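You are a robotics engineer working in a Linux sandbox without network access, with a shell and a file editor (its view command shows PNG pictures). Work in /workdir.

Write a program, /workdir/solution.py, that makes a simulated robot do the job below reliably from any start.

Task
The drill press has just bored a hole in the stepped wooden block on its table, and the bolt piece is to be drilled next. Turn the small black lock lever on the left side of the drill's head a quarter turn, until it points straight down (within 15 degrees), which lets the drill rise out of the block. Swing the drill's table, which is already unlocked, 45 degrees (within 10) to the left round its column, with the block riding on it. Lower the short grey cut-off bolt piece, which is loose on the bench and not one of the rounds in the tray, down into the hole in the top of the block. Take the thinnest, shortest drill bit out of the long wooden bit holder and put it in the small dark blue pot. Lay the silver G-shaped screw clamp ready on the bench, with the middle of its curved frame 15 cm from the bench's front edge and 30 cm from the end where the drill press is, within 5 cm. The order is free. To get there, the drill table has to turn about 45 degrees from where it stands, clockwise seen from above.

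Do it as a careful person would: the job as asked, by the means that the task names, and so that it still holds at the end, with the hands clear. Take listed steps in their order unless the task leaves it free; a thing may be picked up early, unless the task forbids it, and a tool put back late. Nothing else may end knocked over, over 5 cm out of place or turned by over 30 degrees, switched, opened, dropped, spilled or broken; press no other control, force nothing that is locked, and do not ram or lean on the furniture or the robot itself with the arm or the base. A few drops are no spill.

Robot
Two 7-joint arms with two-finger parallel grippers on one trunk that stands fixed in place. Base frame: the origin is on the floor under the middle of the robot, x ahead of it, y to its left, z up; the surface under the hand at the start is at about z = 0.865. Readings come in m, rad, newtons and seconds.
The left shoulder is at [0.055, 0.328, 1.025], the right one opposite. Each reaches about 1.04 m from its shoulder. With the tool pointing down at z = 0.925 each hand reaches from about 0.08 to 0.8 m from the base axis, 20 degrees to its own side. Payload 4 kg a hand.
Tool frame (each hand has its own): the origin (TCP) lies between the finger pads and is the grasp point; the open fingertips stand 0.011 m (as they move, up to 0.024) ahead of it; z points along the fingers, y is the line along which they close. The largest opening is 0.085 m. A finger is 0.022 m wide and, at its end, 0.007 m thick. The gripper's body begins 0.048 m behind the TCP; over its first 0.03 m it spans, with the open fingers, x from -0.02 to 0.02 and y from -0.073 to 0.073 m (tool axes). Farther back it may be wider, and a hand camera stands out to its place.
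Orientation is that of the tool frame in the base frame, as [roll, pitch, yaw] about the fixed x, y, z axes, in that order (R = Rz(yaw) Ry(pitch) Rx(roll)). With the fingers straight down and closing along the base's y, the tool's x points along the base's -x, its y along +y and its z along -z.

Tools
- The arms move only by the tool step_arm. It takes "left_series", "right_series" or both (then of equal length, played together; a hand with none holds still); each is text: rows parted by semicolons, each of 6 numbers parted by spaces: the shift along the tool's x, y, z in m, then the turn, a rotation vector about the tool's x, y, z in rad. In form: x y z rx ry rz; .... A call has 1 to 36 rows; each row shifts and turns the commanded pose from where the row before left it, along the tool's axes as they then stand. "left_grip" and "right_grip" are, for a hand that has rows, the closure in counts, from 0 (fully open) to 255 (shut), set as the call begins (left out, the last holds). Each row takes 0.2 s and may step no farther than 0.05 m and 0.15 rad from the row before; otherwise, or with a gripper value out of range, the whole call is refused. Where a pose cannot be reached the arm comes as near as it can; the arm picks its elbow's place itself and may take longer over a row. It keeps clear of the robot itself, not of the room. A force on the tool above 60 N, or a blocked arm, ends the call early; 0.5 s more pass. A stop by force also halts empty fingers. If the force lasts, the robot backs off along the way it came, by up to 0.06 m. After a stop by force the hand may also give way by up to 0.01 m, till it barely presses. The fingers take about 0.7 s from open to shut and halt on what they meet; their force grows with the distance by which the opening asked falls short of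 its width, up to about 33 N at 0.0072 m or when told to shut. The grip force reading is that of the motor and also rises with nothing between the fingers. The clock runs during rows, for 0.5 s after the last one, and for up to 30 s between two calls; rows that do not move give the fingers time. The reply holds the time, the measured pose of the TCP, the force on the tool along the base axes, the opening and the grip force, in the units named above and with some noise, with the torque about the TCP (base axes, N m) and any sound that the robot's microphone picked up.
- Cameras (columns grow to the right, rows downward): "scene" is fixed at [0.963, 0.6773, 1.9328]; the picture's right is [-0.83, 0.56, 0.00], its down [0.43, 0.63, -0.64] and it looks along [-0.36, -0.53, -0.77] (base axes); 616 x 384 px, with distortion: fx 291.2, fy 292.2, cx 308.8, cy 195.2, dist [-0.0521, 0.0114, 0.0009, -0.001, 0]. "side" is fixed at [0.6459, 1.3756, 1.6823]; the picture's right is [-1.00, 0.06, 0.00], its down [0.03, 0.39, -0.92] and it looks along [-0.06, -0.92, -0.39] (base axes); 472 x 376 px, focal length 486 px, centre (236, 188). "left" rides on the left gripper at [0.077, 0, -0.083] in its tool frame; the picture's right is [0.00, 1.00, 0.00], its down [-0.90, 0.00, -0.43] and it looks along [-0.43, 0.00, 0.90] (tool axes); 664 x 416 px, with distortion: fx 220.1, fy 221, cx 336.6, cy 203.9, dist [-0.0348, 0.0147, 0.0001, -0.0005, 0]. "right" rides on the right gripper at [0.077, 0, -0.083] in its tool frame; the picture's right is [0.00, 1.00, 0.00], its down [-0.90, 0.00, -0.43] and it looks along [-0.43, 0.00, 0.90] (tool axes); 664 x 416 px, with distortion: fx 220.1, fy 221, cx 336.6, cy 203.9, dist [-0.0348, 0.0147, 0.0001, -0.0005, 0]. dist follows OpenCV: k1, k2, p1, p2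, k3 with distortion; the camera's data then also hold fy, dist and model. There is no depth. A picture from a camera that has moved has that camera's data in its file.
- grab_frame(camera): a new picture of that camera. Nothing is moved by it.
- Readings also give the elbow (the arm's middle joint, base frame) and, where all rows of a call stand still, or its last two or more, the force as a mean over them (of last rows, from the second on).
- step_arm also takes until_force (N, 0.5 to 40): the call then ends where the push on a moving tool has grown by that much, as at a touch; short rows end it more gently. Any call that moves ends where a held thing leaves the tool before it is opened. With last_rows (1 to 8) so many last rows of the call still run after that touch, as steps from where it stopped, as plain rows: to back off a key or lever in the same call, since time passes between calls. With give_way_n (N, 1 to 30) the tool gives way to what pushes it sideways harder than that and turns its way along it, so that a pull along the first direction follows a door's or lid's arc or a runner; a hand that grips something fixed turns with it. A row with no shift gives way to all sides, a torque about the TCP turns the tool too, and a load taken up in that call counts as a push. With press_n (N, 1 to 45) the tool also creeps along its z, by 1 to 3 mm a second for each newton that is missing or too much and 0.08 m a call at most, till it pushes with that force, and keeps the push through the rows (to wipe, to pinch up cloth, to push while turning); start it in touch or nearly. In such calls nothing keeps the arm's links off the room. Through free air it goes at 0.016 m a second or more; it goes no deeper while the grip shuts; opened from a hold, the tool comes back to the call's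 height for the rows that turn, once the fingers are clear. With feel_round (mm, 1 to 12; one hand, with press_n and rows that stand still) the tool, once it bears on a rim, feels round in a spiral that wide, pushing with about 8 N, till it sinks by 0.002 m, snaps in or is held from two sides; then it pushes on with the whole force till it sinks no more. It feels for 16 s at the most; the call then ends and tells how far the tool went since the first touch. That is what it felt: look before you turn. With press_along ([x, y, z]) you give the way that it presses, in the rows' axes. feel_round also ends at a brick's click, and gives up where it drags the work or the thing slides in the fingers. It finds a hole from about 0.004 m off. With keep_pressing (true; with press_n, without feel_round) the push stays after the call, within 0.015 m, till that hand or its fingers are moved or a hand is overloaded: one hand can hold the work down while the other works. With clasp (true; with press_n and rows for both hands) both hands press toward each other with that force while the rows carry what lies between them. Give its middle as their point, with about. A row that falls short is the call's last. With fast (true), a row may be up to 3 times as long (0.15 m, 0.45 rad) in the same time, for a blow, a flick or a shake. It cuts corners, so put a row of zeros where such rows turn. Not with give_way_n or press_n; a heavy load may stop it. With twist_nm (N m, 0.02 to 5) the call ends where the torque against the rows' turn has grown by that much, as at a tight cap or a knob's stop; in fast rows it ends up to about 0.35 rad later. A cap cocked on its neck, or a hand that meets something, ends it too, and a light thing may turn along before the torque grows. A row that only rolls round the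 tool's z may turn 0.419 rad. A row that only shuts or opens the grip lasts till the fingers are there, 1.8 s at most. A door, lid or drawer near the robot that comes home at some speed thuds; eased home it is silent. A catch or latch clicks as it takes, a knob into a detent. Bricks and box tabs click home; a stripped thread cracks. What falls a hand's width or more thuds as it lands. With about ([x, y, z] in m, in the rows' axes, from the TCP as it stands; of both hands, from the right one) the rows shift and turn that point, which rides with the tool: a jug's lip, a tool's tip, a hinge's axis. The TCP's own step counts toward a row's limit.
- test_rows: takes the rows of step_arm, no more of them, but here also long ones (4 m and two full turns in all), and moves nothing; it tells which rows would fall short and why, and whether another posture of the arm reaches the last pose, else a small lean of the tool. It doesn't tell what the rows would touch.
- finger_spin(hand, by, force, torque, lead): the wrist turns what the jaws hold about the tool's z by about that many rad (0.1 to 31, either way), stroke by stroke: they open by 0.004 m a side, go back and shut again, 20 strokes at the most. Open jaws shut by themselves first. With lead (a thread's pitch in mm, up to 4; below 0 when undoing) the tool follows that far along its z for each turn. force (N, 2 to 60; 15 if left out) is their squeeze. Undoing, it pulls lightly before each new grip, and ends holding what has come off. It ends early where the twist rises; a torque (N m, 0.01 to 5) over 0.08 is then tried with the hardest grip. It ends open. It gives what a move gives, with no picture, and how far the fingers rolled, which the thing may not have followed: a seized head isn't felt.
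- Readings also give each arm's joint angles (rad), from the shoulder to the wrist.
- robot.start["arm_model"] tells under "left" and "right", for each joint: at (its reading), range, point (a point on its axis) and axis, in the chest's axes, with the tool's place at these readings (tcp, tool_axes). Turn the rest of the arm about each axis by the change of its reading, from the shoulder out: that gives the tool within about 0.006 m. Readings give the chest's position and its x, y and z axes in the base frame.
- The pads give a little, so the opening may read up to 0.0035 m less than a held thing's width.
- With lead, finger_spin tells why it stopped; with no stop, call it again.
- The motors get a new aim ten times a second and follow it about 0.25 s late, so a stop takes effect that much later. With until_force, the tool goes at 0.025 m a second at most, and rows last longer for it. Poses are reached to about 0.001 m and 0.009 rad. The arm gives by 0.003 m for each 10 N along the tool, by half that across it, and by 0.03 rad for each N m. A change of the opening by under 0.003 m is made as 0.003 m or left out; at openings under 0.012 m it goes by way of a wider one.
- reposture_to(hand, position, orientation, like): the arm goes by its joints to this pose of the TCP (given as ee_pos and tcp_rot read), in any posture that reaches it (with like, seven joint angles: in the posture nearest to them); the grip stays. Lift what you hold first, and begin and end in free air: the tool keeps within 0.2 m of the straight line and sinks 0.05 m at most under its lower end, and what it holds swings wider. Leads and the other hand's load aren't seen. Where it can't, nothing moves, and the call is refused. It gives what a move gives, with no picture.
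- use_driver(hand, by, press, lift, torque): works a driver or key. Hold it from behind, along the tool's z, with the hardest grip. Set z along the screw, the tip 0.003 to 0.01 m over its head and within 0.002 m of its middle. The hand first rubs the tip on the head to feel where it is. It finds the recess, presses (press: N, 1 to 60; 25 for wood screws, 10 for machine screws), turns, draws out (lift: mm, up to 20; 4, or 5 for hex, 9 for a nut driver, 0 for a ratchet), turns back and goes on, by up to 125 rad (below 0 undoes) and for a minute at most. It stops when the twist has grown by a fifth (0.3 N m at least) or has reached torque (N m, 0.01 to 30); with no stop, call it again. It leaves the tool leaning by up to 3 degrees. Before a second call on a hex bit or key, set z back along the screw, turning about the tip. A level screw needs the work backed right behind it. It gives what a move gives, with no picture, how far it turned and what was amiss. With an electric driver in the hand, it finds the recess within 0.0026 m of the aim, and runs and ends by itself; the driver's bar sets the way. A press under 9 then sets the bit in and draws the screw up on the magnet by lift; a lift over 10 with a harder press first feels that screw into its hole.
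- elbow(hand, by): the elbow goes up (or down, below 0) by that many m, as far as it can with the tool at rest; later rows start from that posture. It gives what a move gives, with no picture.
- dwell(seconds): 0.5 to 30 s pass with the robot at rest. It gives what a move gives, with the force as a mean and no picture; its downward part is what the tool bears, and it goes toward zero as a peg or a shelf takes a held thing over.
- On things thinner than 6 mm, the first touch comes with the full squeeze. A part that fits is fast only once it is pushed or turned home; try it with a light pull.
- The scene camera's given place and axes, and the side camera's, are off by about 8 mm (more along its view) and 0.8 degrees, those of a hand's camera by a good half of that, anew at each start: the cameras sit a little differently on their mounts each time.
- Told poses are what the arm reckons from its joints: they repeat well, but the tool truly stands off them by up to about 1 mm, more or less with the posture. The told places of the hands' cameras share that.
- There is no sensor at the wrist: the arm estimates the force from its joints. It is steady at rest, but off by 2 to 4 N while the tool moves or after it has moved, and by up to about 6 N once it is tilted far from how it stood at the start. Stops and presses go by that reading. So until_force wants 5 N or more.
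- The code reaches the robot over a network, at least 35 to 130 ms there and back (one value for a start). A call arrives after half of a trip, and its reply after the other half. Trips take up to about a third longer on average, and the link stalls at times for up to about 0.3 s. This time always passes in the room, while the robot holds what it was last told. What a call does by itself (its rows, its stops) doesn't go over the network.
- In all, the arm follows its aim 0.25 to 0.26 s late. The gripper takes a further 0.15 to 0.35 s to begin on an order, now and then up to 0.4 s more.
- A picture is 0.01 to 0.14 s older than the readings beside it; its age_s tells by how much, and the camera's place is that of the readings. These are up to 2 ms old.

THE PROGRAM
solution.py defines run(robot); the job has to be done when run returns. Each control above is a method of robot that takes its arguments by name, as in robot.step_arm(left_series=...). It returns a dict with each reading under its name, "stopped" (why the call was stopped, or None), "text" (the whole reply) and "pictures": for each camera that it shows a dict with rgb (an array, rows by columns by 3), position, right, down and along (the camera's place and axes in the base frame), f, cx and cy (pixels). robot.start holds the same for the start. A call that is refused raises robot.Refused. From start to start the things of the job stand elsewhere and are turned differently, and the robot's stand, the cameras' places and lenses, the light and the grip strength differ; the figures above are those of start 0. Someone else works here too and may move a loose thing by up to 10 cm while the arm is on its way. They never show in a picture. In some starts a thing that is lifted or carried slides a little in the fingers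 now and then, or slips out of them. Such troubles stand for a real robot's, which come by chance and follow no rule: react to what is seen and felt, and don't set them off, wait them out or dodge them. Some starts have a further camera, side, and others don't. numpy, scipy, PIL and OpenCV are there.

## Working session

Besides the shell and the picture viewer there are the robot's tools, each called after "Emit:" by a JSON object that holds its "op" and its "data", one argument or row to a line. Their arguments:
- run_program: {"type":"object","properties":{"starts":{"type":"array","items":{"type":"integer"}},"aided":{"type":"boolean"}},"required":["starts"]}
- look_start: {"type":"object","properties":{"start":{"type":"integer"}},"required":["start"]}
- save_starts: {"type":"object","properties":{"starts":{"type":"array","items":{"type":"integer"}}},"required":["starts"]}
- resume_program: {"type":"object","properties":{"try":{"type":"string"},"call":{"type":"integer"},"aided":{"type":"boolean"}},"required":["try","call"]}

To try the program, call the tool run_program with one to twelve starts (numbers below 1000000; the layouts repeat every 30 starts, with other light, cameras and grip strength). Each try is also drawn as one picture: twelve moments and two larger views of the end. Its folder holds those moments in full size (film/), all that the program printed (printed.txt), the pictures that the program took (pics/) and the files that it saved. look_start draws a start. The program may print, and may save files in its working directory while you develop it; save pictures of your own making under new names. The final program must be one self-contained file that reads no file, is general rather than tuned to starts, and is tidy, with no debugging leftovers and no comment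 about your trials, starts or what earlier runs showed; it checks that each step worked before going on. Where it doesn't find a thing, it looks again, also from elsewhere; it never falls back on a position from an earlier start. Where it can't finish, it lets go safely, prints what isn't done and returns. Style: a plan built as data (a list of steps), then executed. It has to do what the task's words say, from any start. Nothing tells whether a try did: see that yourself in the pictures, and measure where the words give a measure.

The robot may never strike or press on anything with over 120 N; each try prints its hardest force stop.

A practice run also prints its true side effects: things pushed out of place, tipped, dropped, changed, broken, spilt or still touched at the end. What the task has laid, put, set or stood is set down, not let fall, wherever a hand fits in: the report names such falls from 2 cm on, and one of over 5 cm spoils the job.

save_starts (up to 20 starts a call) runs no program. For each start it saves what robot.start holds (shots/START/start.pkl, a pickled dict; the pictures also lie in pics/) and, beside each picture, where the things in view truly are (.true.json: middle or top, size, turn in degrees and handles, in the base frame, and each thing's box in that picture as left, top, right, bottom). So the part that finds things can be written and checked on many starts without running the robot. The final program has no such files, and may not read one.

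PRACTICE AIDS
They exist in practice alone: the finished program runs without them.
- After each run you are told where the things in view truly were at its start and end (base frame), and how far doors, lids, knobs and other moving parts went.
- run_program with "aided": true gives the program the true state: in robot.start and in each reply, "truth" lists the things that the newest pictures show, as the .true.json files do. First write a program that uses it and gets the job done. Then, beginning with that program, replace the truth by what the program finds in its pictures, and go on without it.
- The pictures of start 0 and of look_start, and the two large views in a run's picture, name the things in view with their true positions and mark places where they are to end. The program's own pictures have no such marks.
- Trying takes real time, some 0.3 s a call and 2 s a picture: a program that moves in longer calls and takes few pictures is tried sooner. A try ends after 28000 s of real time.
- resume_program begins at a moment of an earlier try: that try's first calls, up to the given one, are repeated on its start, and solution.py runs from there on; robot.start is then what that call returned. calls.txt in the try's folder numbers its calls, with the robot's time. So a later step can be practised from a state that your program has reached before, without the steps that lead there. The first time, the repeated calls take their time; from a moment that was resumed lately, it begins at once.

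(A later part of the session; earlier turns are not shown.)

```bash
cd /workdir && cat p7*.py
```

```text
# ---------------------------------------------------------------- the job

TABLE_TURN = 45.0
CLAMP_GOAL = (0.15, 0.30, 0.0)
CLAMP_MIDDLE = np.array([0.012, 0.0, 0.0])
APPROACH, LIFT = 0.07, 0.045
POTTING = Limits(0.017, ("pot", "bench", "clutter"))
LEVER_WIDTH, LEVER_OPENING = 0.0145, 0.0365

# The bolt fits its hole more closely than the arm can aim. So it is dipped in leaning, swept from side to side, and
# stood up while it draws the light block along by the hole's far wall. Each row tells where the lowest edge of its
# foot is from the hole's mouth (toward the lean, aside and up, in mm), and the lean in degrees. The first row lies
# on the block's top, where the height is felt.
HOOKING = ((12, 0, 0, 18), (11, 0, 2.5, 18), (1.5, 0, 2, 18), (1.5, 0, -2, 18), (2.5, 2, -2, 18), (4, -2, -2, 18),
           (5, 1, -2, 18), (6.5, 0, -2, 18), (10, 0, -2, 8), (12, 0, -2.3, 0), (12.5, 0, -3.5, -2), (12.5, 0, -9.5, 0))


def grasp_poses(hold, frame):
    return [hold.pose(frame.to_base(foot), frame.yaw + azimuth, tilt) for foot, azimuth, tilt, _ in hold.grasps]


def setting(frames, hold):
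    """The ways to set a held thing down at one of these frames, the first by preference, and their limits."""
    ways = [Way([raised(pose, LIFT), pose], 0.3 * k, frame)
            for k, frame in enumerate(frames) for pose in grasp_poses(hold, frame)]
    return ways, Limits(hold.width, (hold.name, "bench", "clutter", "holder"), hold)


class Job(Scene):
    """The steps of the job, and what tells that each of them is done."""

    def __init__(self, robot):
        super().__init__(robot)
        self.reachable_bolt = None

    # ------------------------------------------------------------ taking and setting down

    def taking(self, hold, margin=0.004, onward=()):
        """The ways to take a thing from where it is, and their limits."""
        frame = self.at[hold.name]
        ways = [Way([backed(pose, APPROACH), pose, raised(pose, LIFT)], hold.cost + hold.grasps[k][3], k)
                for k, pose in enumerate(grasp_poses(hold, frame))]
        under = [name for name, solid in self.ledges() if solid.distance(frame.origin) < 0.002]
        return ways, Limits(hold.opening, (hold.name, "bench", "clutter", *under), margin=margin, onward=onward)

    def best_hold(self, name, later, margin=0.004):
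        """The arm and the hold that suit best both the taking of a thing and its later move, or None."""
        holds = HOLDS[name][self.at[name].fallen]
        return self.cell.cheapest({hold: [self.taking(hold, margin), later(hold)] for hold in holds})

    def pick(self, name, later):
        """Take a loose thing in a posture that suits its later move, and lift it; give the arm that holds it."""
        self.know(name)
        arm, hold = self.best_hold(name, later) or (None, None)
        if not arm:
            self.unsure.add(name)
            raise NoWay(f"neither arm finds a clear way to the {name}")
        self.cell.use(arm).grip(hold.opening)
        onward = [pose for _, way, _ in arm.rank(*later(hold))[:1]
                  for pose in (arm.detours(way.poses[0])[3], *way.poses)]
        way = arm.reach(*self.taking(hold, onward=onward))
        if not self.is_still_there(name, arm):
            raise Trouble(f"the {name} is no longer where it was seen")
        if name not in self.before:
            self.note_taking(name)
        there = arm.feel(grasp_poses(hold, self.at[name])[way.note], 9) < 0.004 and self.is_still_there(name, arm)
        seen_foot = (self.at[name].to_base(hold.grasps[way.note][0]) - arm.place) @ arm.axes
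        self.unsure.add(name)
        if not (there and 0.6 * hold.width < arm.grip(0) + 0.001 < 1.2 * hold.width + 0.002):
            arm.grip(hold.opening)
            arm.glide(way.poses[0], pace=0.015, contact=True)
            raise Trouble(f"the {name} did not come between the fingers")
        del self.cell.room[name]
        self.note_taking(name)
        arm.hold = replace(hold, foot=hold.foot + np.clip(seen_foot - hold.foot, -0.003, 0.003) * [1, 0, 1])
        arm.shift(LIFT * UP, pace=0.006)
        return arm

    def let_go(self, arm, *way_out):
        """Open the fingers, and take them off the thing through these poses, or else upward."""
        hold, arm.hold = arm.hold, None
        arm.grip(hold.width + 0.014)
        arm.glide(*way_out or [raised((arm.place, arm.axes), LIFT)], pace=0.015, contact=True)

    def set_down(self, arm, frames):
        """Set what an arm holds down at one of these frames."""
        name = arm.hold.name
        way = arm.reach(*setting(frames, arm.hold))
        if arm.feel(raised(way.poses[1], 0.006), 9) < 0.003:
            arm.feel(raised(way.poses[1], -0.001), 9, 0.001)
        self.note(name, way.note)
        self.let_go(arm)

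    def spots_for(self, name):
        """Bare places for a thing, in easy reach before the drill."""
        drill = self.at["drill"]
        near = drill.origin + (0.6 if name == "bit" else 0.33) * heading(drill.yaw + (125 if name == "bit" else 150))
        spots = [replace(self.at[name], origin=spot) for spot in self.bare_spots(near)[:4]]
        if not spots:
            raise Trouble(f"there is no bare spot for the {name}")
        return spots

    def bring_nearer(self, name):
        spots = self.spots_for(name)
        self.set_down(self.pick(name, partial(setting, spots)), spots)

    def recover(self):
        """After trouble: set down what a hand still holds, and note where a thing has slipped out."""
        for arm in self.cell.arms.values():
            name = arm.hold and arm.hold.name
            with suppress(Trouble):
                if name and not arm.has_slipped:
                    self.set_down(arm, [self.at[name]] if name == "clamp" else self.spots_for(name))
            with suppress(Trouble):
                if arm.hold and not arm.has_slipped:
                    arm.feel(raised((arm.place, arm.axes), BENCH_HEIGHT - arm.foot[2]), 9)
            if arm.hold:
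                self.note(name, Frame(self.ground_under(arm.foot), self.at[name].yaw, fallen=name != "clamp"))
                self.let_go(arm)

    def clear_hands(self):
        for arm in self.cell.arms.values():
            self.cell.park(arm)

    def hands_are_clear(self):
        return len(self.cell.parked) == len(HANDS)

    # ------------------------------------------------------------ the lock lever

    def lever_pose(self, angle, fingers, side):
        """The pose, with the fingers along this line, that holds the lever's handle at this angle below level."""
        along = self.at["head"].moved(yaw=180, lean=90 + angle)
        closing = side * unit(np.cross(along.axes[:, 2], fingers))
        axes = np.stack([np.cross(closing, fingers), closing, fingers], 1)
        return backed((along.to_base((0, 0, 0.046)), axes), 0.012)

    def turning(self):
        """The ways to take the lever by its handle and turn it down, and their limits."""
        ways = []
        for slant, pitch, side in product((0, 12, 24, 36), (0, 12, -12), (1, -1)):
            grasp = aim(self.at["head"].yaw - 90 + slant, pitch)[:, 2], side
            poses = [self.lever_pose(angle, *grasp) for angle in np.linspace(self.lever_angle, 95, 5)]
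            poses = [backed(poses[0], 0.06), *poses, backed(poses[-1], 0.05)]
            ways.append(Way(poses, (slant + abs(pitch)) / 25, grasp))
        return ways, Limits(LEVER_OPENING, ("lever",))

    def turn_lever(self):
        head = self.know("head")
        if self.lever_is_down():
            return
        arm = self.cell.choose(self.turning())
        arm.grip(LEVER_OPENING)
        way = arm.reach(*self.turning())
        self.unsure.add("head")
        lag = np.zeros(3)
        held = arm.feel(way.poses[1], 12) < 0.004 and abs(arm.grip(0) - LEVER_WIDTH) < 0.005
        for _ in range(4 * held):
            x, _, z = head.to_local(arm.place + 0.012 * arm.axes[:, 2])
            self.lever_angle = np.degrees(np.arctan2(-z, -x))
            if self.lever_angle > 85:
                break
            poses = [self.lever_pose(angle, *way.note) for angle in np.linspace(self.lever_angle, 95, 8)[1:]]
            lag = lag + poses[-1][0] - arm.place if arm.glide(*poses, pace=0.012, contact=True) else np.zeros(3)
        arm.shift(-lag)
        arm.grip(LEVER_OPENING)
        self.note_head(head.moved(COLUMN_FROM_LEVER))
        arm.shift(-0.06 * arm.axes[:, 2])
        self.know("head")

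    def lever_is_down(self):
        return self.is_known("head") and self.lever_angle >= 82 and self.drill_is_up

    # ------------------------------------------------------------ the table

    def pushing(self, goal):
        """The ways to push the table's edge round to this angle with shut fingers, and their limits."""
        start, drill = self.table_angle(), self.at["drill"]
        side, ways = (-1 if goal > start else 1), []
        for slant, follow, pitch in product((15, 0, 30, -15), (0.8, 0.4), (35, 50)):
            poses = []
            for angle in np.linspace(start + 5 * side, goal, 8):
                axes = aim(drill.yaw - start - side * slant - follow * (angle - start), pitch)
                poses.append(backed((drill.moved(yaw=-angle).to_base((-0.198, 0.094 * side, 0.116)), axes), 0.016))
            ways.append(Way([backed(poses[0], APPROACH), *poses], abs(slant - 15) / 30 + (0.8 - follow), side))
        return ways, Limits(0, ("table",))

    def push_table(self, goal):
        self.know("table")
        if abs(self.table_angle() - goal) < 4:
            return
        arm = self.cell.choose(self.pushing(goal))
        arm.grip(0)
        way = arm.reach(*self.pushing(goal))
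        self.unsure.add("table")
        if arm.feel(way.poses[1], 12) < 0.004:
            arm.glide(*way.poses[2:], pace=0.005, until_force=40, contact=True)
            nearest = np.argmin([norm(place - arm.place) for place, _ in way.poses[1:]])
            self.note_table(np.linspace(self.table_angle(), goal, len(way.poses) - 1)[nearest])
            arm.shift(0.012 * way.note * self.at["table"].axes[:, 1])
        arm.shift(-APPROACH * arm.axes[:, 2])
        self.know("table")

    def push_table_aside(self):
        """Uncover what is under the table: swing it, or if it is swung, swing it back."""
        self.push_table(TABLE_TURN if self.table_angle() < TABLE_TURN / 2 else 0.0)

    def swing_table(self):
        self.push_table(TABLE_TURN)

    def table_is_swung(self):
        return self.is_known("table") and abs(self.table_angle() - TABLE_TURN) < 5

    # ------------------------------------------------------------ the bolt piece

    def hooking(self, hold, azimuth):
        """The poses of HOOKING for a hand with this hold and azimuth."""
        lean = Frame(self.at["block"].origin, azimuth + 180 * (hold.pitch > 30))
        side = np.round(heading(lean.yaw) @ heading(azimuth))
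        by_edge = replace(hold, foot=hold.foot + side * BOLT_RADIUS * heading(0) @ aim(0, hold.pitch))
        return [by_edge.pose(lean.to_base(np.array(edge) / 1000), azimuth, side * tilt) for *edge, tilt in HOOKING]

    def inserting(self, hold):
        """The ways to lower the held bolt into the block's hole from where the hand sees that, and their limits."""
        ways = []
        for azimuth in range(0, 360, 15) if hold.foot_is_free else ():
            view = self.at["block"].origin + 0.052 * UP - 0.038 * heading(azimuth), aim(azimuth, 50)
            touch, *_, deepest = self.hooking(hold, azimuth)
            ways.append(Way([view, touch, deepest], note=azimuth))
        return ways, Limits(0.025, ("block",), hold)

    def free_bolt(self):
        """See to it that the bolt can be taken to the hole with the table swung; if need be, put it elsewhere."""
        try:
            self.know("bolt")
        except Lost:
            self.push_table_aside()
            raise
        with self.table_imagined_at(TABLE_TURN):
            if self.bolt_is_in() or self.best_hold("bolt", self.inserting, 0.008):
                self.reachable_bolt = self.at["bolt"]
                return
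        if not self.is_on_table("bolt") and not self.best_hold("bolt", partial(setting, self.spots_for("bolt"))):
            self.push_table_aside()
        self.bring_nearer("bolt")

    def bolt_is_free(self):
        return self.bolt_is_in() or self.is_known("bolt") and self.at["bolt"] is self.reachable_bolt

    def hook_bolt(self, arm):
        """Try to lower the held bolt into the hole; True if its foot has sunk in."""
        azimuth = arm.reach(*self.inserting(arm.hold)).note
        self.see_hole(arm.look())
        touch, *poses = self.hooking(arm.hold, azimuth)
        arm.glide(raised(touch, 0.006), pace=0.01)
        met_nothing = arm.glide(raised(touch, -0.014), pace=0.002, contact=True, until_force=6)
        if met_nothing or arm.place[2] > touch[0][2] + 0.005:
            raise Trouble("the bolt does not meet the block where it should")
        poses = [raised(pose, arm.place[2] - touch[0][2]) for pose in poses]
        arm.glide(*poses, pace=0.001, contact=True, until_force=12)
        self.note("block", replace(self.at["block"], origin=at_height(arm.foot, self.at["block"].origin[2])))
        return arm.place[2] - poses[-1][0][2] < 0.004

    def insert_bolt(self):
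        arm, block = self.pick("bolt", self.inserting), self.at["block"]
        for _ in range(3):
            if self.hook_bolt(arm):
                arm.shift(at_height(block.origin - arm.foot, 0.001), pace=0.002, until_force=12)
                self.note("block", replace(block, origin=at_height(arm.foot, block.origin[2])))
                self.note("bolt", self.at["block"].moved((0, 0, -0.024)))
                self.let_go(arm)
                return self.know("bolt")
            arm.shift(0.015 * UP, pace=0.005)
        raise Trouble("the bolt does not go into the hole")

    def bolt_is_in(self):
        return "bolt" in self.inside

    # ------------------------------------------------------------ the drill bit

    def release_way(self, arm, hold, azimuth):
        """The way, with about this azimuth, that brings the held bit deepest into the pot and leaves the hand room."""
        pot, balls = self.at["pot"].origin, hand_balls(POTTING.opening)
        fingers = corners((-0.011, 0.011), (-0.016, 0.016), (0.024, -0.02))
        solids = self.solids("holder", "wall", "clutter", "clamp")

        def judge(changes):
            """Costs of turning the hand and of shifting the bit's foot from the pot's middle, and the hand's poses."""
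            axes = turn(changes[:, :3]) @ aim(azimuth, hold.pitch)
            foot, shank = changes[:, 3:] + POT_HEIGHT / 2 * UP, axes @ (UP @ aim(0, hold.pitch))
            place, depth = pot + foot - axes @ hold.foot, np.maximum(POT_HEIGHT - foot[:, 2:], 0)
            aside = np.maximum(norm(foot[:, :2]), norm((foot + depth * shank / shank[:, 2:])[:, :2]))
            centres, tips = (place[:, None] + local @ np.swapaxes(axes, 1, 2) for local in (balls[:, :3], fingers))
            gap = np.min([solid.distance(centres) - balls[:, 3] for solid in solids], (0, 2))
            slack = arm.chain.slack(place + (depth + 0.005) * UP, axes)
            height = foot[:, 2] - POT_FLOOR
            faults = np.c_[0.0055 - gap, aside - 0.017, 0.004 - slack, 0.007 - height, (0.82 - shank[:, 2]) / 10,
                           pot[2] + POT_HEIGHT + 0.003 - tips[..., 2].min(1)]
            own = np.interp(height, (0, 0.012, 0.034, 0.1), (0, 0.5, 7, 100)) + 40 * aside + norm(changes[:, :3])
            room = 60 * np.maximum(0.025 - gap, 0) + 40 * np.maximum(0.025 - slack, 0)
            return own + 5000 * np.maximum(faults, 0).sum(1), room, place, axes, depth

        best = climb(lambda changes: -sum(judge(changes)[:2]), (0.2, 0.2, 0.1, 0.008, 0.008, 0.015), 22, 200)[0]
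        cost, _, place, axes, depth = (part[0] for part in judge(best[None]))
        above = place + (depth + 0.005) * UP, axes
        return Way([backed(raised(above, 0.025), 0.02), above, (place, axes)], cost)

    def potting(self, hold):
        """The ways to lower the held bit into the pot, and their limits."""
        arm = min(self.cell.arms.values(), key=lambda arm: norm(arm.shoulder - self.at["bit"].origin))
        azimuth = bearing(self.at["pot"].origin - arm.shoulder)
        ways = [self.release_way(arm, hold, azimuth + aside) for aside in (-45, -22, 0, 22, 45) if hold.foot_is_free]
        return ways, replace(POTTING, hold=hold)

    def move_bit(self):
        self.know("pot")
        fallen = self.know("bit").fallen
        if self.bit_is_in():
            return
        if fallen and not self.best_hold("bit", self.potting):
            self.bring_nearer("bit")
        arm, doubted = self.pick("bit", self.potting), None
        for _ in range(4):
            pot = self.know("pot")
            before, above, inside = arm.reach(*self.potting(arm.hold)).poses
            arm.glide(above, pace=0.015)
            seen_twice = doubted and norm(pot.origin - doubted.origin) < 0.005
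            if arm.feel(inside, 6) < 0.012 and (seen_twice or is_over_pot(arm.look(), pot)):
                self.let_go(arm, above, before)
                self.note("bit", Frame(pot.origin, fallen=True))
                return self.know("bit")
            arm.glide(above, before, pace=0.01, contact=True)
            self.unsure.add("pot")
            doubted = pot
        raise Trouble("the bit does not go into the pot")

    def bit_is_in(self):
        return "bit" in self.inside

    # ------------------------------------------------------------ the clamp

    def clamp_goals(self):
        goal, yaw = self.at["bench"].to_base(CLAMP_GOAL), self.at["clamp"].yaw
        return [Frame(goal, yaw + aside).moved(-CLAMP_MIDDLE) for aside in (0, 15, -15, 35, -35, 60, -60)]

    def lay_clamp(self):
        self.know("clamp")
        if not self.clamp_is_laid():
            self.set_down(self.pick("clamp", partial(setting, self.clamp_goals())), self.clamp_goals())
            self.know("clamp")

    def clamp_is_laid(self):
        return self.is_known("clamp") and norm(self.at["clamp"].origin - self.clamp_goals()[0].origin) < 0.02
```

```bash
cd /workdir && cat p5_things.py p8_plan.py exp7.py dev.py
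```

```text
# ---------------------------------------------------------------- the things on the bench

# The bench's frame stands at its front corner by the drill, with x toward the wall and y along its front edge.
BENCH_SIZE = (0.9, 1.44)
BENCH = Kind([("bright_wood", 2, rectangle((0.003, 0.003), (0.015, 0.6), 0, 0.006)),
              ("bright_wood", -2, rectangle((-0.015, 0.003), (-0.003, 0.6), 0, 0.006)),
              ("bright_wood", 2, rectangle((0.003, 0.003), (0.3, 0.015), 0, 0.006)),
              ("bright_wood", -2, rectangle((0.003, -0.015), (0.3, -0.003), 0, 0.006))],
             None, (0.6,), 0.005, range(-20, 21, 2))


def bench_room(frame):
    """The bench, the layers over it that small things and larger tools take up, and the wall with its lamp."""
    depth, length = BENCH_SIZE
    layers = {"bench": 0.0, "clutter": 0.035, "tools": 0.075}
    room = {name: [Solid(frame, (0, 0, -1), (depth, length, height))] for name, height in layers.items()}
    room["wall"] = [Solid(frame, (depth, -2, -1), (2, 3, 2)), Solid(frame, (depth - 0.14, 0.85, 0), (2, 3, 2)),
                    Solid(frame, (0.1, -2, 0.76), (2, 3, 2))]
    return room


def drill_foot(frame):
    """The base plate and the column, in a frame at the column's foot that is turned like the bench's."""
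    return [Solid(frame, (-0.235, -0.087, 0), (0.056, 0.087, 0.031), 0.02), rod(frame, 0.023, 0, 0.4)]


def drill_table(frame):
    """The table, in a frame at the column's foot that turns with it."""
    return [Solid(frame, (-0.216, -0.082, 0.111), (-0.047, 0.082, 0.122))]


def drill_head(frame):
    """The head, its belt cover, spring cap and lever hub, and the column, in a frame at the lock lever's pivot."""
    return [Solid(frame, (-0.046, -0.105, -0.007), (0.184, -0.021, 0.085), 0.008),
            Solid(frame, (-0.045, -0.126, 0.091), (0.334, 0.0, 0.146), 0.038),
            rod(frame.moved((0.049, 0, 0.028), 90, 90), 0.023, -0.019, -0.005),
            rod(frame.moved(yaw=90, lean=90), 0.0075, -0.018, 0.009),
            rod(frame.moved(COLUMN_FROM_LEVER), 0.023, 0.2, 0.385)]


def drill_fittings(frame):
    """The buttons, cover knob, feed handles, motor, chuck and drill, and the air above, in the head's frame."""
    return [Solid(frame, (-0.062, -0.105, -0.007), (0, -0.028, 0.09)),
            Solid(frame, (0.095, 0, 0.11), (0.125, 0.03, 0.145)),
            Solid(frame, (-0.085, -0.195, -0.13), (0.18, -0.105, 0.19)),
            rod(frame.moved((0.272, -0.063, 0)), 0.06, -0.08, 0.09),
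            rod(frame.moved(QUILL_FROM_LEVER), 0.022, -0.15, 0), rod(frame.moved(QUILL_FROM_LEVER), 0.005, -0.22, 0),
            Solid(frame, (-0.045, -0.195, 0.146), (0.334, 0, 0.6))]


def lock_lever(frame, angle):
    """The lever, in the head's frame, when it is turned down from level by this angle."""
    along = frame.moved(yaw=180, lean=90 + angle)
    return [rod(along, 0.007, 0.028, 0.06), rod(along, 0.0035, 0.006, 0.028)]


def block(frame):
    """The stepped block, in a frame at the mouth of its hole."""
    return [Solid(frame, (-0.025, -0.079, -0.046), (0.025, 0.092, -0.024)),
            Solid(frame, (-0.025, -0.029, -0.024), (0.025, 0.032, 0))]


COLUMN_FROM_LEVER = np.array([0.142, -0.063, -0.405])
QUILL_FROM_LEVER = np.array([0.012, -0.063, 0])
BLOCK_TOP = 0.168
HOLE = [("dark_spots", 1, np.vstack([circle(0.0015, 0, 6), circle(0.0037, 0)])),
        ("dark_spots", -1, circle(0.0066, 0, 24))]
DRILL = Kind([("steel", 1.5, rectangle((-0.225, -0.06), (0.045, 0.07), 0.015, 0.01)),
              ("steel", 2.5, stroke([(-0.227, -0.06), (-0.227, 0.074), (0.04, 0.078)], 0.015)),
              ("steel", -3, stroke([(-0.252, -0.07), (-0.252, 0.102), (0.04, 0.102)], 0.015)),
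              ("steel", -1, stroke([(-0.265, -0.07), (-0.265, 0.115), (0.04, 0.115)], 0.015))],
             lambda frame: drill_foot(frame) + drill_table(frame), (0.6, 0.25), 0.006, range(-30, 31, 3))

# The holder's frame stands under its thinnest bit. Its row of bits runs along -y: slot, width and length.
BITS = ((0, 0.003, 0.061), (1, 0.004, 0.075), (2, 0.005, 0.086), (3, 0.006, 0.093), (4, 0.007, 0.109),
        (5, 0.008, 0.117), (7, 0.010, 0.133), (8, 0.011, 0.142))
BIT_FOOT, BIT_SPACING = 0.008, 0.034


def holder(frame):
    """The holder, and the bits that stay in it."""
    bits = [rod(frame.moved((0, -BIT_SPACING * slot, BIT_FOOT)), width / 2, 0.023, length)
            for slot, width, length in BITS[1:]]
    return [Solid(frame, (-0.027, -0.297, 0), (0.027, 0.025, 0.031)), *bits]


HOLDER = Kind([("red", 3, rectangle((-0.025, -0.29), (0.025, 0.02), 0.015, 0.005)),
               ("red", -2, stroke([(0.045, 0.04), (0.045, -0.312), (-0.045, -0.312), (-0.045, 0.04),
                                   (0.045, 0.04)], 0.015)),
               ("red", -0.5, rectangle((-0.02, 0.033), (0.02, 0.05), 0.015)),
               ("red", -0.5, rectangle((-0.02, -0.322), (0.02, -0.305), 0.015))],
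              lambda frame: holder(frame)[:1], (0.4, 0.2), 0.006, range(-90, 90, 5))
BIT_RADIUS, BIT_LENGTH = BITS[0][1] / 2, BITS[0][2]
BIT = Kind([], lambda frame: [rod(frame, BIT_RADIUS, 0.027, BIT_LENGTH), *holder(frame.moved((0, 0, -BIT_FOOT)))],
           (0.29, 0.25), 0.0015)

POT_RADIUS, POT_HEIGHT, POT_FLOOR = 0.026, 0.05, 0.007
POT = Kind([("steel", 3, np.vstack([circle(0.008, 0.05, 6), circle(0.019, 0.05)])),
            ("blue", -1.5, circle(0.015, 0.05)), ("steel", -3, circle(0.04, 0.035, 24)),
            ("blue", -1.5, circle(0.045, 0.025)), ("blue", 2, circle(0.024, 0.005))],
           lambda frame: [rod(frame, POT_RADIUS, 0, POT_HEIGHT)], (0.3, 0.48), 0.004)

BOLT_RADIUS, BOLT_LENGTH = 0.00475, 0.027
BOLT = SmallRod([("metal", 3, circle(0.002, BOLT_LENGTH, 6)), ("metal", -2, circle(0.010, BOLT_LENGTH)),
                 ("metal", -1, circle(0.018, BOLT_LENGTH)), ("metal", -1, circle(0.012, 0))],
                lambda frame: [rod(frame, BOLT_RADIUS, 0, BOLT_LENGTH)], (0.75, 0.38, 0.5), 0.002)

# The clamp's frame stands in the middle of its G, with x toward the spine and the screw's handle toward -y.
CLAMP_BOW = [(-0.04, -0.067), (-0.02, -0.069), (0.015, -0.072), (0.034, -0.06), (0.039, -0.03),
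             (0.039, 0.03), (0.034, 0.06), (0.015, 0.072), (-0.02, 0.069), (-0.04, 0.065)]
CLAMP_SCREW = [(-0.037, -0.01), (-0.037, -0.15)]
CLAMP = Kind([("steel", 1.5, stroke(CLAMP_BOW, 0.016)), ("steel", 1, stroke(CLAMP_SCREW, 0.016)),
              ("steel", 1, stroke([(0.029, -0.055), (0.029, 0.055), (0.046, 0.04), (0.046, -0.04)], 0.016)),
              ("steel", -1.5, stroke([(-0.02, -0.051), (0.018, -0.051), (0.018, 0.051), (-0.04, 0.051)], 0.016)),
              ("steel", -1.5, stroke([(-0.02, -0.088), (0.025, -0.088), (0.058, -0.05), (0.058, 0.05), (0.025, 0.088),
                                      (-0.04, 0.086)], 0.016)),
              ("steel", -0.5, stroke([(-0.05, -0.09), (-0.05, -0.135), (-0.024, -0.135), (-0.024, -0.09)], 0.016))],
             None, (0.6,), 0.004, range(-180, 180, 5))


def clamp(frame):
    return [Solid(frame, (-0.048, -0.08, 0), (0.05, 0.08, 0.025), 0.015),
            Solid(frame, (-0.045, -0.16, 0), (-0.03, 0, 0.02)),
            Solid(frame, (-0.078, -0.156, 0), (0.003, -0.144, 0.02))]


def fallen_rod(radius, length, least, spacing, step):
    """The kind of a rod that lies flat. Its frame stands under its middle, with x along it."""
    half = length / 2
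    pattern = [("odd", 1, rectangle((0.002 - half, -0.4 * radius), (half - 0.002, 0.4 * radius), radius, 0.002)),
               ("odd", -1, border(half + 0.005, radius + 0.005, radius, 0.002)),
               ("odd", -0.3, rectangle((half + 0.004, -radius / 2), (half + 0.007, radius / 2), radius)),
               ("odd", -0.3, rectangle((-half - 0.004, -radius / 2), (-half - 0.007, radius / 2), radius))]
    return SmallRod(pattern, lambda frame: [rod(frame.moved((0, 0, radius), lean=90), radius, -half, half)],
                    least, spacing, range(0, 180, step), True)


KINDS = {  # as a thing is at first, and as it is once it has fallen over
    "holder": [HOLDER], "clamp": [CLAMP], "pot": [POT],
    "bolt": [BOLT, fallen_rod(BOLT_RADIUS, BOLT_LENGTH, (0.8, 0.38, 0.7), 0.002, 12)],
    "bit": [BIT, fallen_rod(BIT_RADIUS, BIT_LENGTH, (0.75, 0.35, 0.65), 0.0012, 4)]}
SHAPES = {"drill": lambda frame: drill_foot(frame) + [rod(frame, 0.04, 0, 0.16)],
          "table": lambda frame: drill_table(frame) + [Solid(frame, (-0.14, -0.03, 0.085), (0.09, 0.03, 0.12))],
          "head": lambda frame: drill_head(frame) + drill_fittings(frame),
          "bit": lambda frame: [rod(frame, BIT_RADIUS, 0, BIT_LENGTH)],
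          "block": block, "holder": holder, "clamp": clamp, "pot": POT.solids, "bolt": BOLT.solids}


def rod_balls(radius, length, foot, pitch):
    return np.array([[*(foot + along * UP @ aim(0, pitch)), radius] for along in np.arange(radius, length, 0.008)])


def upright_hold(name, radius, length, pad, height, pitch, cost):
    """The hold on an upright rod whose axis passes through this point of the pads at this height over its foot."""
    foot = np.array(pad) - height * UP @ aim(0, pitch)
    grasps = [(np.zeros(3), azimuth, 0, 0) for azimuth in range(0, 360, 12)]
    return Hold(name, 2 * radius, foot, pitch, rod_balls(radius, length, foot, pitch), grasps, cost)


def fallen_hold(name, radius, length, pinch, pitch, cost):
    """The hold on a lying rod that the fingertips' lower corners pinch this far from its foot.

    With a pitch from 90 on, lowering the wrist by a quarter turn stands the rod up. The fingers may
    also come down askew; they turn the rod as they shut.
    """
    axes, side = aim(0, pitch), 1 if pitch >= 90 else -1
    foot = np.array([0.011 * side, 0, fingertip_reach(2 * radius)]) + (radius * UP - side * pinch * heading(0)) @ axes
    grasps = [((length / 2 - pinch) * heading(end) + pinch * heading(end + skew) + radius * UP,
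               end + skew + 90 + 90 * side, 90 * side, abs(skew) / 15)
              for end, skew in product((0, 180), (0, 20, -20, 40, -40))]
    upright = pitch - 90 * side
    return Hold(name, 2 * radius, foot, upright, rod_balls(radius, length, foot, upright), grasps, cost, side > 0)


def clamp_hold(point, width, azimuth, pitch, cost):
    """The hold across the clamp's frame at this point, with the hand leaning along it."""
    axes = aim(azimuth, pitch)
    place = np.array([*point, 0.004 + 0.011 * np.cos(np.radians(pitch))]) - 0.023 * axes[:, 2]
    outline = np.vstack([stroke(CLAMP_BOW, 0.015, 0.025), stroke(CLAMP_SCREW, 0.015, 0.025)])
    balls = np.c_[(outline - place) @ axes, np.full(len(outline), 0.012)]
    return Hold("clamp", width, -place @ axes, pitch, balls, [(np.zeros(3), azimuth, 0, 0)], cost + (90 - pitch) / 40)


HOLDS = {  # as in KINDS
    "bolt": [[upright_hold("bolt", BOLT_RADIUS, BOLT_LENGTH, (-0.0082, 0, 0.0221), 0.0118, *choice)
              for choice in ((50, 0), (40, 0.8), (62, 0.8), (76, 1.6))],
             [fallen_hold("bolt", BOLT_RADIUS, BOLT_LENGTH, *choice)
              for choice in ((0.031, 90, 0), (0.03, 97, 0.5), (0.017, 75, 0.5), (0.015, 60, 0.5), (0.0135, 46, 1))]],
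    "bit": [[upright_hold("bit", BIT_RADIUS, BIT_LENGTH, (-0.006, 0, 0.019), 0.052, *choice)
             for choice in ((42, 0), (30, 0.5), (20, 1))],
            [fallen_hold("bit", BIT_RADIUS, BIT_LENGTH, *choice)
             for choice in ((0.064, 90, 0), (0.057, 97, 1), (0.054, 112, 6),
                            (0.032, 75, 0), (0.031, 60, 0.5), (0.03, 46, 1))]],
    "clamp": [[clamp_hold(point, width, along + flip, pitch, cost)
               for point, width, along, cost in (((0.037, -0.02), 0.025, 90, 0), ((0.037, 0.005), 0.025, 90, 1),
                                                 ((0.037, 0.025), 0.025, 90, 2), ((-0.002, -0.071), 0.019, 0, 4))
               for pitch in (90, 75, 60) for flip in (0, 180)]]}


# ---------------------------------------------------------------- the plan

SEARCH_COST = 3  # the further tries that a step loses by a long search in vain


@dataclass(eq=False)
class Step:
    """What is to be done, how, what tells that it is done, which steps come first, and how often it may be tried."""
    name: str
    do: object
    is_done: object
    needs: tuple = ()
    tries: int = 4


def plan(job):
    return [
        Step("find the bench", job.find_bench, lambda: "bench" in job.at, tries=2),
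        Step("find the things", job.survey, lambda: "bolt" in job.at, ("find the bench",), 2),
        Step("turn the lock lever down", job.turn_lever, job.lever_is_down, ("find the things",)),
        Step("have the bolt within reach", job.free_bolt, job.bolt_is_free, ("turn the lock lever down",), 12),
        Step("swing the table", job.swing_table, job.table_is_swung, ("turn the lock lever down",), 6),
        Step("lower the bolt into the hole", job.insert_bolt, job.bolt_is_in, ("swing the table",), 7),
        Step("put the bit in the pot", job.move_bit, job.bit_is_in, ("find the things",), 10),
        Step("lay the clamp ready", job.lay_clamp, job.clamp_is_laid, ("find the things",), 8),
        Step("get the hands clear", job.clear_hands, job.hands_are_clear, ("find the bench",)),
    ]


def execute(steps, recover):
    """Keep doing the first step that is open and may be tried; give the names of those that stay open."""
    while True:
        undone = [step.name for step in steps if not step.is_done()]
        ready = [step for step in steps if step.name in undone and step.tries > 0 and not set(step.needs) & set(undone)]
        if not ready:
            return undone
        step = ready[0]
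        step.tries -= 1
        try:
            step.do()
        except Exception as trouble:
            print(f"{step.name}: {trouble}")
            if isinstance(trouble, Lost):
                step.tries -= SEARCH_COST
            with suppress(Exception):
                recover()


def run(robot):
    job = Job(robot)
    undone = execute(plan(job), job.recover)
    print(f"Not done: {'; '.join(undone)}." if undone else "The job is done.")
import dev
from dev import *
def truth_scene(job,shift):
    B=job.at['bench']=Frame(np.array([0.2,-0.38,0.865])+shift); job.cell.room.update(bench_room(B)); d=B.moved((0.581,0.08,0))
    job.note('drill',d); job.note('table',d); job.note_head(d); job.note_block_under_drill(); job.note('holder',B.moved((0.71,0.816,0)))
    return B
def bit_truth(job,arm):
    r=job.cell.call('grab_frame',camera=arm.hand)
    return next((t for t in r['truth'] if t['name']=='3 mm drill bit'),None)
def frame_of(t): return Frame(at_height(t['centre'],0.865),t['yaw']+90,fallen=True)
def run(robot,trials,start,home):
    patch(robot); job=Job(robot); B=truth_scene(job,np.array([0,-0.05,0])); arm=job.cell.arms['left']; job.cell.parked.add(arm.other)
    job.note('pot',Frame(np.array([0.814,0.14,0.865]))); job.note('clamp',Frame(np.array([0.544,0.097,0.865])))
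    f=Frame(at_height(start,0.865),start[2],fallen=True); rnd=np.random.default_rng(1)
    for pitch,pinch,skew,twice in trials:
        hold=fallen_hold('bit',BIT_RADIUS,BIT_LENGTH,pinch,pitch,0); hold.grasps=[g for g in hold.grasps if abs(g[3]-skew/15)<0.01]
        try:
            for _ in range(3):
                job.note('bit',f); arm.grip(hold.opening); way=arm.reach(*job.taking(hold)); t=bit_truth(job,arm)
                if not t or norm(frame_of(t).origin-f.origin)<0.0015 and abs((frame_of(t).yaw-f.yaw+90)%180-90)<3: break
                f=frame_of(t)
            err=np.r_[rnd.normal(size=2)*0.001,0]; pose=way.poses[1][0]+err,way.poses[1][1]
            arm.feel(pose,9); arm.feel(raised(pose,-0.006),6,0.001); z1=arm.place[2]-pose[0][2]
            w=arm.grip(0); z2=arm.place[2]-pose[0][2]
            if twice: arm.grip(0.012); arm.feel(raised(pose,-0.006),6,0.001); w=arm.grip(0)
            arm.shift(LIFT*UP,pace=0.006); w2=arm.opening; w3=0
            if w2>0.002:
                del job.cell.room['bit']; arm.hold=hold; p=(arm.place,arm.axes)
                goal=Frame(at_height(home,0.865),home[2]+rnd.uniform(-15,15),fallen=True)
                try:
                    h2=replace(hold,grasps=fallen_hold('bit',BIT_RADIUS,BIT_LENGTH,pinch,pitch,0).grasps[::5])
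                    way=arm.reach(*setting([goal],h2)); job.cell.call('dwell',seconds=10); w3=arm.opening; t=bit_truth(job,arm)
                    off=t and (((np.array(t['centre'])-arm.place)@arm.axes-(hold.foot+BIT_LENGTH/2*UP@aim(0,hold.pitch)))*1000).round(0)
                    arm.feel(raised(way.poses[1],0.0005),6); arm.hold=None; arm.grip(0.017); arm.shift(LIFT*UP); f=goal
                except Trouble as e: off=str(e); arm.hold=None
            else: off=''
            print(pitch,pinch,'skew',skew,'twice',twice,'z %.1f %.1f'%(z1*1e3,z2*1e3),'w',w,w2,w3,off)
            t=bit_truth(job,arm)
            if t: f=frame_of(t)
        except Trouble as e: print(pitch,pinch,skew,e)
import json,pickle,sys,time,os,traceback
import numpy as np
import dv
from dv import *
np.set_printoptions(precision=4,suppress=True,linewidth=200)
def patch(robot):
    if 'arm_model' not in robot.start: robot.start['arm_model']=pickle.load(open('/workdir/shots/0/start.pkl','rb'))['arm_model']
CN=[0,0]; LOGF=['log.txt']
def LOG(*a):
    with open(LOGF[0],'a') as f: print('[%d %.0fs]'%(CN[0],CN[1]),*a,file=f)
def wrapf(owner,name,fmt):
    f=getattr(owner,name) if not isinstance(owner,dict) else owner[name]
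    def g(*a,**k):
        t=time.process_time(); r=f(*a,**k)
        try:
            m=fmt(r,*a,**k)
            if m: LOG('  '+name,m,'cpu%.1f'%(time.process_time()-t))
        except Exception as e: LOG('logerr',name,repr(e))
        return r
    if isinstance(owner,dict): owner[name]=g
    else: setattr(owner,name,g)
NAMES=dict(bolt='cut-off bolt piece',pot='dip pot',clamp='rusty screw clamp',bit='3 mm drill bit',block='holding block bore',holder='3 mm drill bit',head='quill lock lever',table='drill table',drill='drill table')
WATCH={'cut-off bolt piece':'bolt','dip pot':'pot','rusty screw clamp':'clamp','3 mm drill bit':'bit','holding block bore':'block'}
LAST={}; TRACK=[False]
def watch(c,r):
    if 'truth' in r: c.truth={t['name']:t for t in r['truth']}
    for t in r.get('truth',()):
        n=WATCH.get(t['name'])
        if not n: continue
        p=np.array(t.get('centre',t.get('top'))); held=next((a for a in c.arms.values() if a.hold and a.hold.name==n),None)
        if held: LOG('  HELD',n,(((p-held.place)@held.axes)*1000).round(0),'vs foot',((p-held.foot)*1000).round(0),'tilt',t.get('tilt'),'yaw',t.get('yaw'),'w %.4f'%held.opening,'T',held.read('torque').round(2) if n=='clamp' else '')
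        elif n in LAST and norm(p-LAST[n])>0.005: LOG('  MOVED',n,LAST[n],'->',p,'tilt',t.get('tilt'),'yaw',t.get('yaw'))
        LAST[n]=p
class Spy:
    def __init__(s,robot): s.robot=robot; s.start=robot.start; s.Refused=robot.Refused; s.cell=None
    def __getattr__(s,control):
        def f(**a):
            c=s.cell; CN[0]+=1
            try: r=getattr(s.robot,control)(**a)
            except s.Refused as e: LOG('REFUSED',control,str(e)[:150]); raise
            if 't' in r: CN[1]=r['t']; c.reading=r
            watch(c,r)
            if control in('step_arm','reposture_to'):
                h='left' if 'left_series' in a or a.get('hand')=='left' else 'right'; arm=c.arms[h]
                ex={k:v for k,v in r.items() if not k.startswith(('left_','right_','chest')) and 'allow a turn' not in k and k not in('t','stopped','text','pictures','truth','arm_model','stops so far')}
                LOG(control[:4],h[0],arm.place.round(4),'F',arm.read('force').round(1),'w %.4f f%.0f'%(arm.opening,arm.read('finger_force')),{k:v for k,v in a.items() if k not in('left_series','right_series','hand','position','like','orientation','press_along')} or '',r['stopped'] or '',ex or '')
                if TRACK[0] and arm.hold: CN[0]+=1; watch(c,s.robot.grab_frame(camera=h))
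            return r
        return f
_init=Cell.__init__
def init(self,robot):
    spy=Spy(robot); spy.cell=self; _init(self,spy)
Cell.__init__=init
def vs(job,name,f):
    t=(getattr(job.cell,'truth',None) or {}).get(NAMES[name])
    if not t: return ''
    if name=='head': return 'true pivot %s now %s'%(t['pivot'],t['now'])
    if name in('table','drill'): return 'err %s now %s'%(((f.origin-t['pivot'])[:2]*1000).round(1),t['now'])
    p=np.array(t.get('centre',t.get('top'))); return 'err %s true %s yaw %s tilt %s'%(((f.origin-p)[:2]*1000).round(1),p,t.get('yaw'),t.get('tilt'))
def azp(ax): return 'az %.0f p %.0f'%(bearing(np.cross(UP,ax[:,1])),np.degrees(np.arctan2(-ax[2,2],ax[2,0])))
wrapf(Scene,'note',lambda r,j,n,f:'%s %s %.1f %s %s'%(n,f.origin,f.yaw,'FALLEN' if f.fallen else '',vs(j,n,f)))
wrapf(Scene,'sightings',lambda r,j,n,sh,m,re:'%s n=%d '%(n,len(sh))+' '.join('%.2f@%s%s'%(a,b.origin.round(3),'F'*b.fallen) for a,b in r[:3]))
wrapf(Arm,'reach',lambda r,a,w,l:'%s %d ways %s cost %.1f q %s'%(a.hand[0],len(w),azp(r.poses[-1][1]),r.cost,a.q.round(1)))
wrapf(Arm,'reposture',lambda r,a,w,l:'REPOSTURE '+a.hand)
wrapf(Job,'best_hold',lambda r,j,n,*a:'%s %s'%(n,r and (r[0].hand,r[1].pitch,round(r[1].cost,1))))
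wrapf(Scene,'see_head',lambda r,j:'lever %s up %s'%(j.lever_angle,j.drill_is_up))
wrapf(dv.__dict__,'collar_height',lambda r,*a:'%.3f'%r)
wrapf(dv.__dict__,'likeness',lambda r,*a:'%.2f'%r)
for _n in('is_over_pot','shows_bit','shows_bolt'): wrapf(dv.__dict__,_n,lambda r,*a:str(r))
wrapf(Kind,'recheck',lambda r,*a:'ok' if r else 'FAILED')
wrapf(dv.__dict__,'fit',lambda r,sh,f,sp,solids=(),pattern=(),screens=():'%.2f d=%s %.1f'%(r[0],((r[1].origin-f.origin)*1000).round(1),r[1].yaw-f.yaw) if sys._getframe(3).f_code.co_name!='candidates' else None)
_look=Arm.look
def look(self):
    s=_look(self); c=self.cell; fr=sys._getframe(1)
    tag=[]
    while fr and fr.f_code.co_name not in('run','do'): tag.append(fr.f_code.co_name); fr=fr.f_back
    tag='/'.join(t for t in tag[::-1] if t not in('g','observe','<listcomp>','execute','know'))
    pic=dict(rgb=s.rgb.astype(np.uint8),position=s.told_place,right=s.told_axes[:,0],down=s.told_axes[:,1],along=s.told_axes[:,2],f=s.focal[0],fy=s.focal[1],cx=s.centre[0],cy=s.centre[1],dist=s.lens)
    with open('shots.pkl','ab') as f: pickle.dump((self.hand,pic,self.place,self.axes,self.opening,s.blockers,getattr(c,'truth',None),'%d %s'%(CN[0],tag),self.mount.error.copy()),f)
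    LOG('look',tag); return s
Arm.look=look
_plan=dv.plan
def logged_plan(job):
    steps=_plan(job)
    for s in steps:
        def do(f=s.do,n=s.name):
            LOG('=====',n)
            try: f()
            except Trouble as e: LOG('TROUBLE',e); raise
            except Exception: LOG('CRASH',traceback.format_exc()); raise
        s.do=do
    rec=job.recover
    def recover():
        try: rec()
        except Exception: LOG('RECOVER FAILED',traceback.format_exc()); raise
    job.recover=recover
    return steps
dv.plan=logged_plan

# ---- practice only: let a held thing fall at chosen places, to test the recovery
DROPS={}
def next_drops():
    import fcntl
    try:
        with open('/workdir/drops.json','r+') as f:
            fcntl.flock(f,fcntl.LOCK_EX); q=json.load(f); d=q.pop(0) if q else {}; f.seek(0); f.truncate(); json.dump(q,f)
    except FileNotFoundError: d={}
    DROPS.clear(); DROPS.update(d); LOG('DROPS',d); return d
_pick=Job.pick
def pick(job,name,later):
    arm=_pick(job,name,later)
    if DROPS.get(name):
        ref,x,y,z=DROPS[name].pop(0); p=job.at[ref].to_base((x,y,z)); LOG('DROPPING',name,ref,p)
        arm.reach([Way([arm.hold.pose(p,az,t)]) for az in range(0,360,15) for t in((0,) if arm.hold.foot_is_free else (90,-90))],Limits(0.03,(),arm.hold))
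        arm.step([np.zeros(6)]*3,0.03); arm.step([np.zeros(6)]*5,0)
    return arm
Job.pick=pick
def run(robot,only=None):
    d=next_drops(); job=Job(robot); steps=dv.plan(job)
    if d:
        for s in steps: s.tries+=sum(len(v) for k,v in d.items() if k!='only')
    if d.get('only'): steps=[s for s in steps if s.name.split()[0] in d['only']]
    u=execute(steps,job.recover); import resource; LOG('rss',resource.getrusage(resource.RUSAGE_SELF).ru_maxrss//1024,'cpu',time.process_time()); print('undone',u)
```

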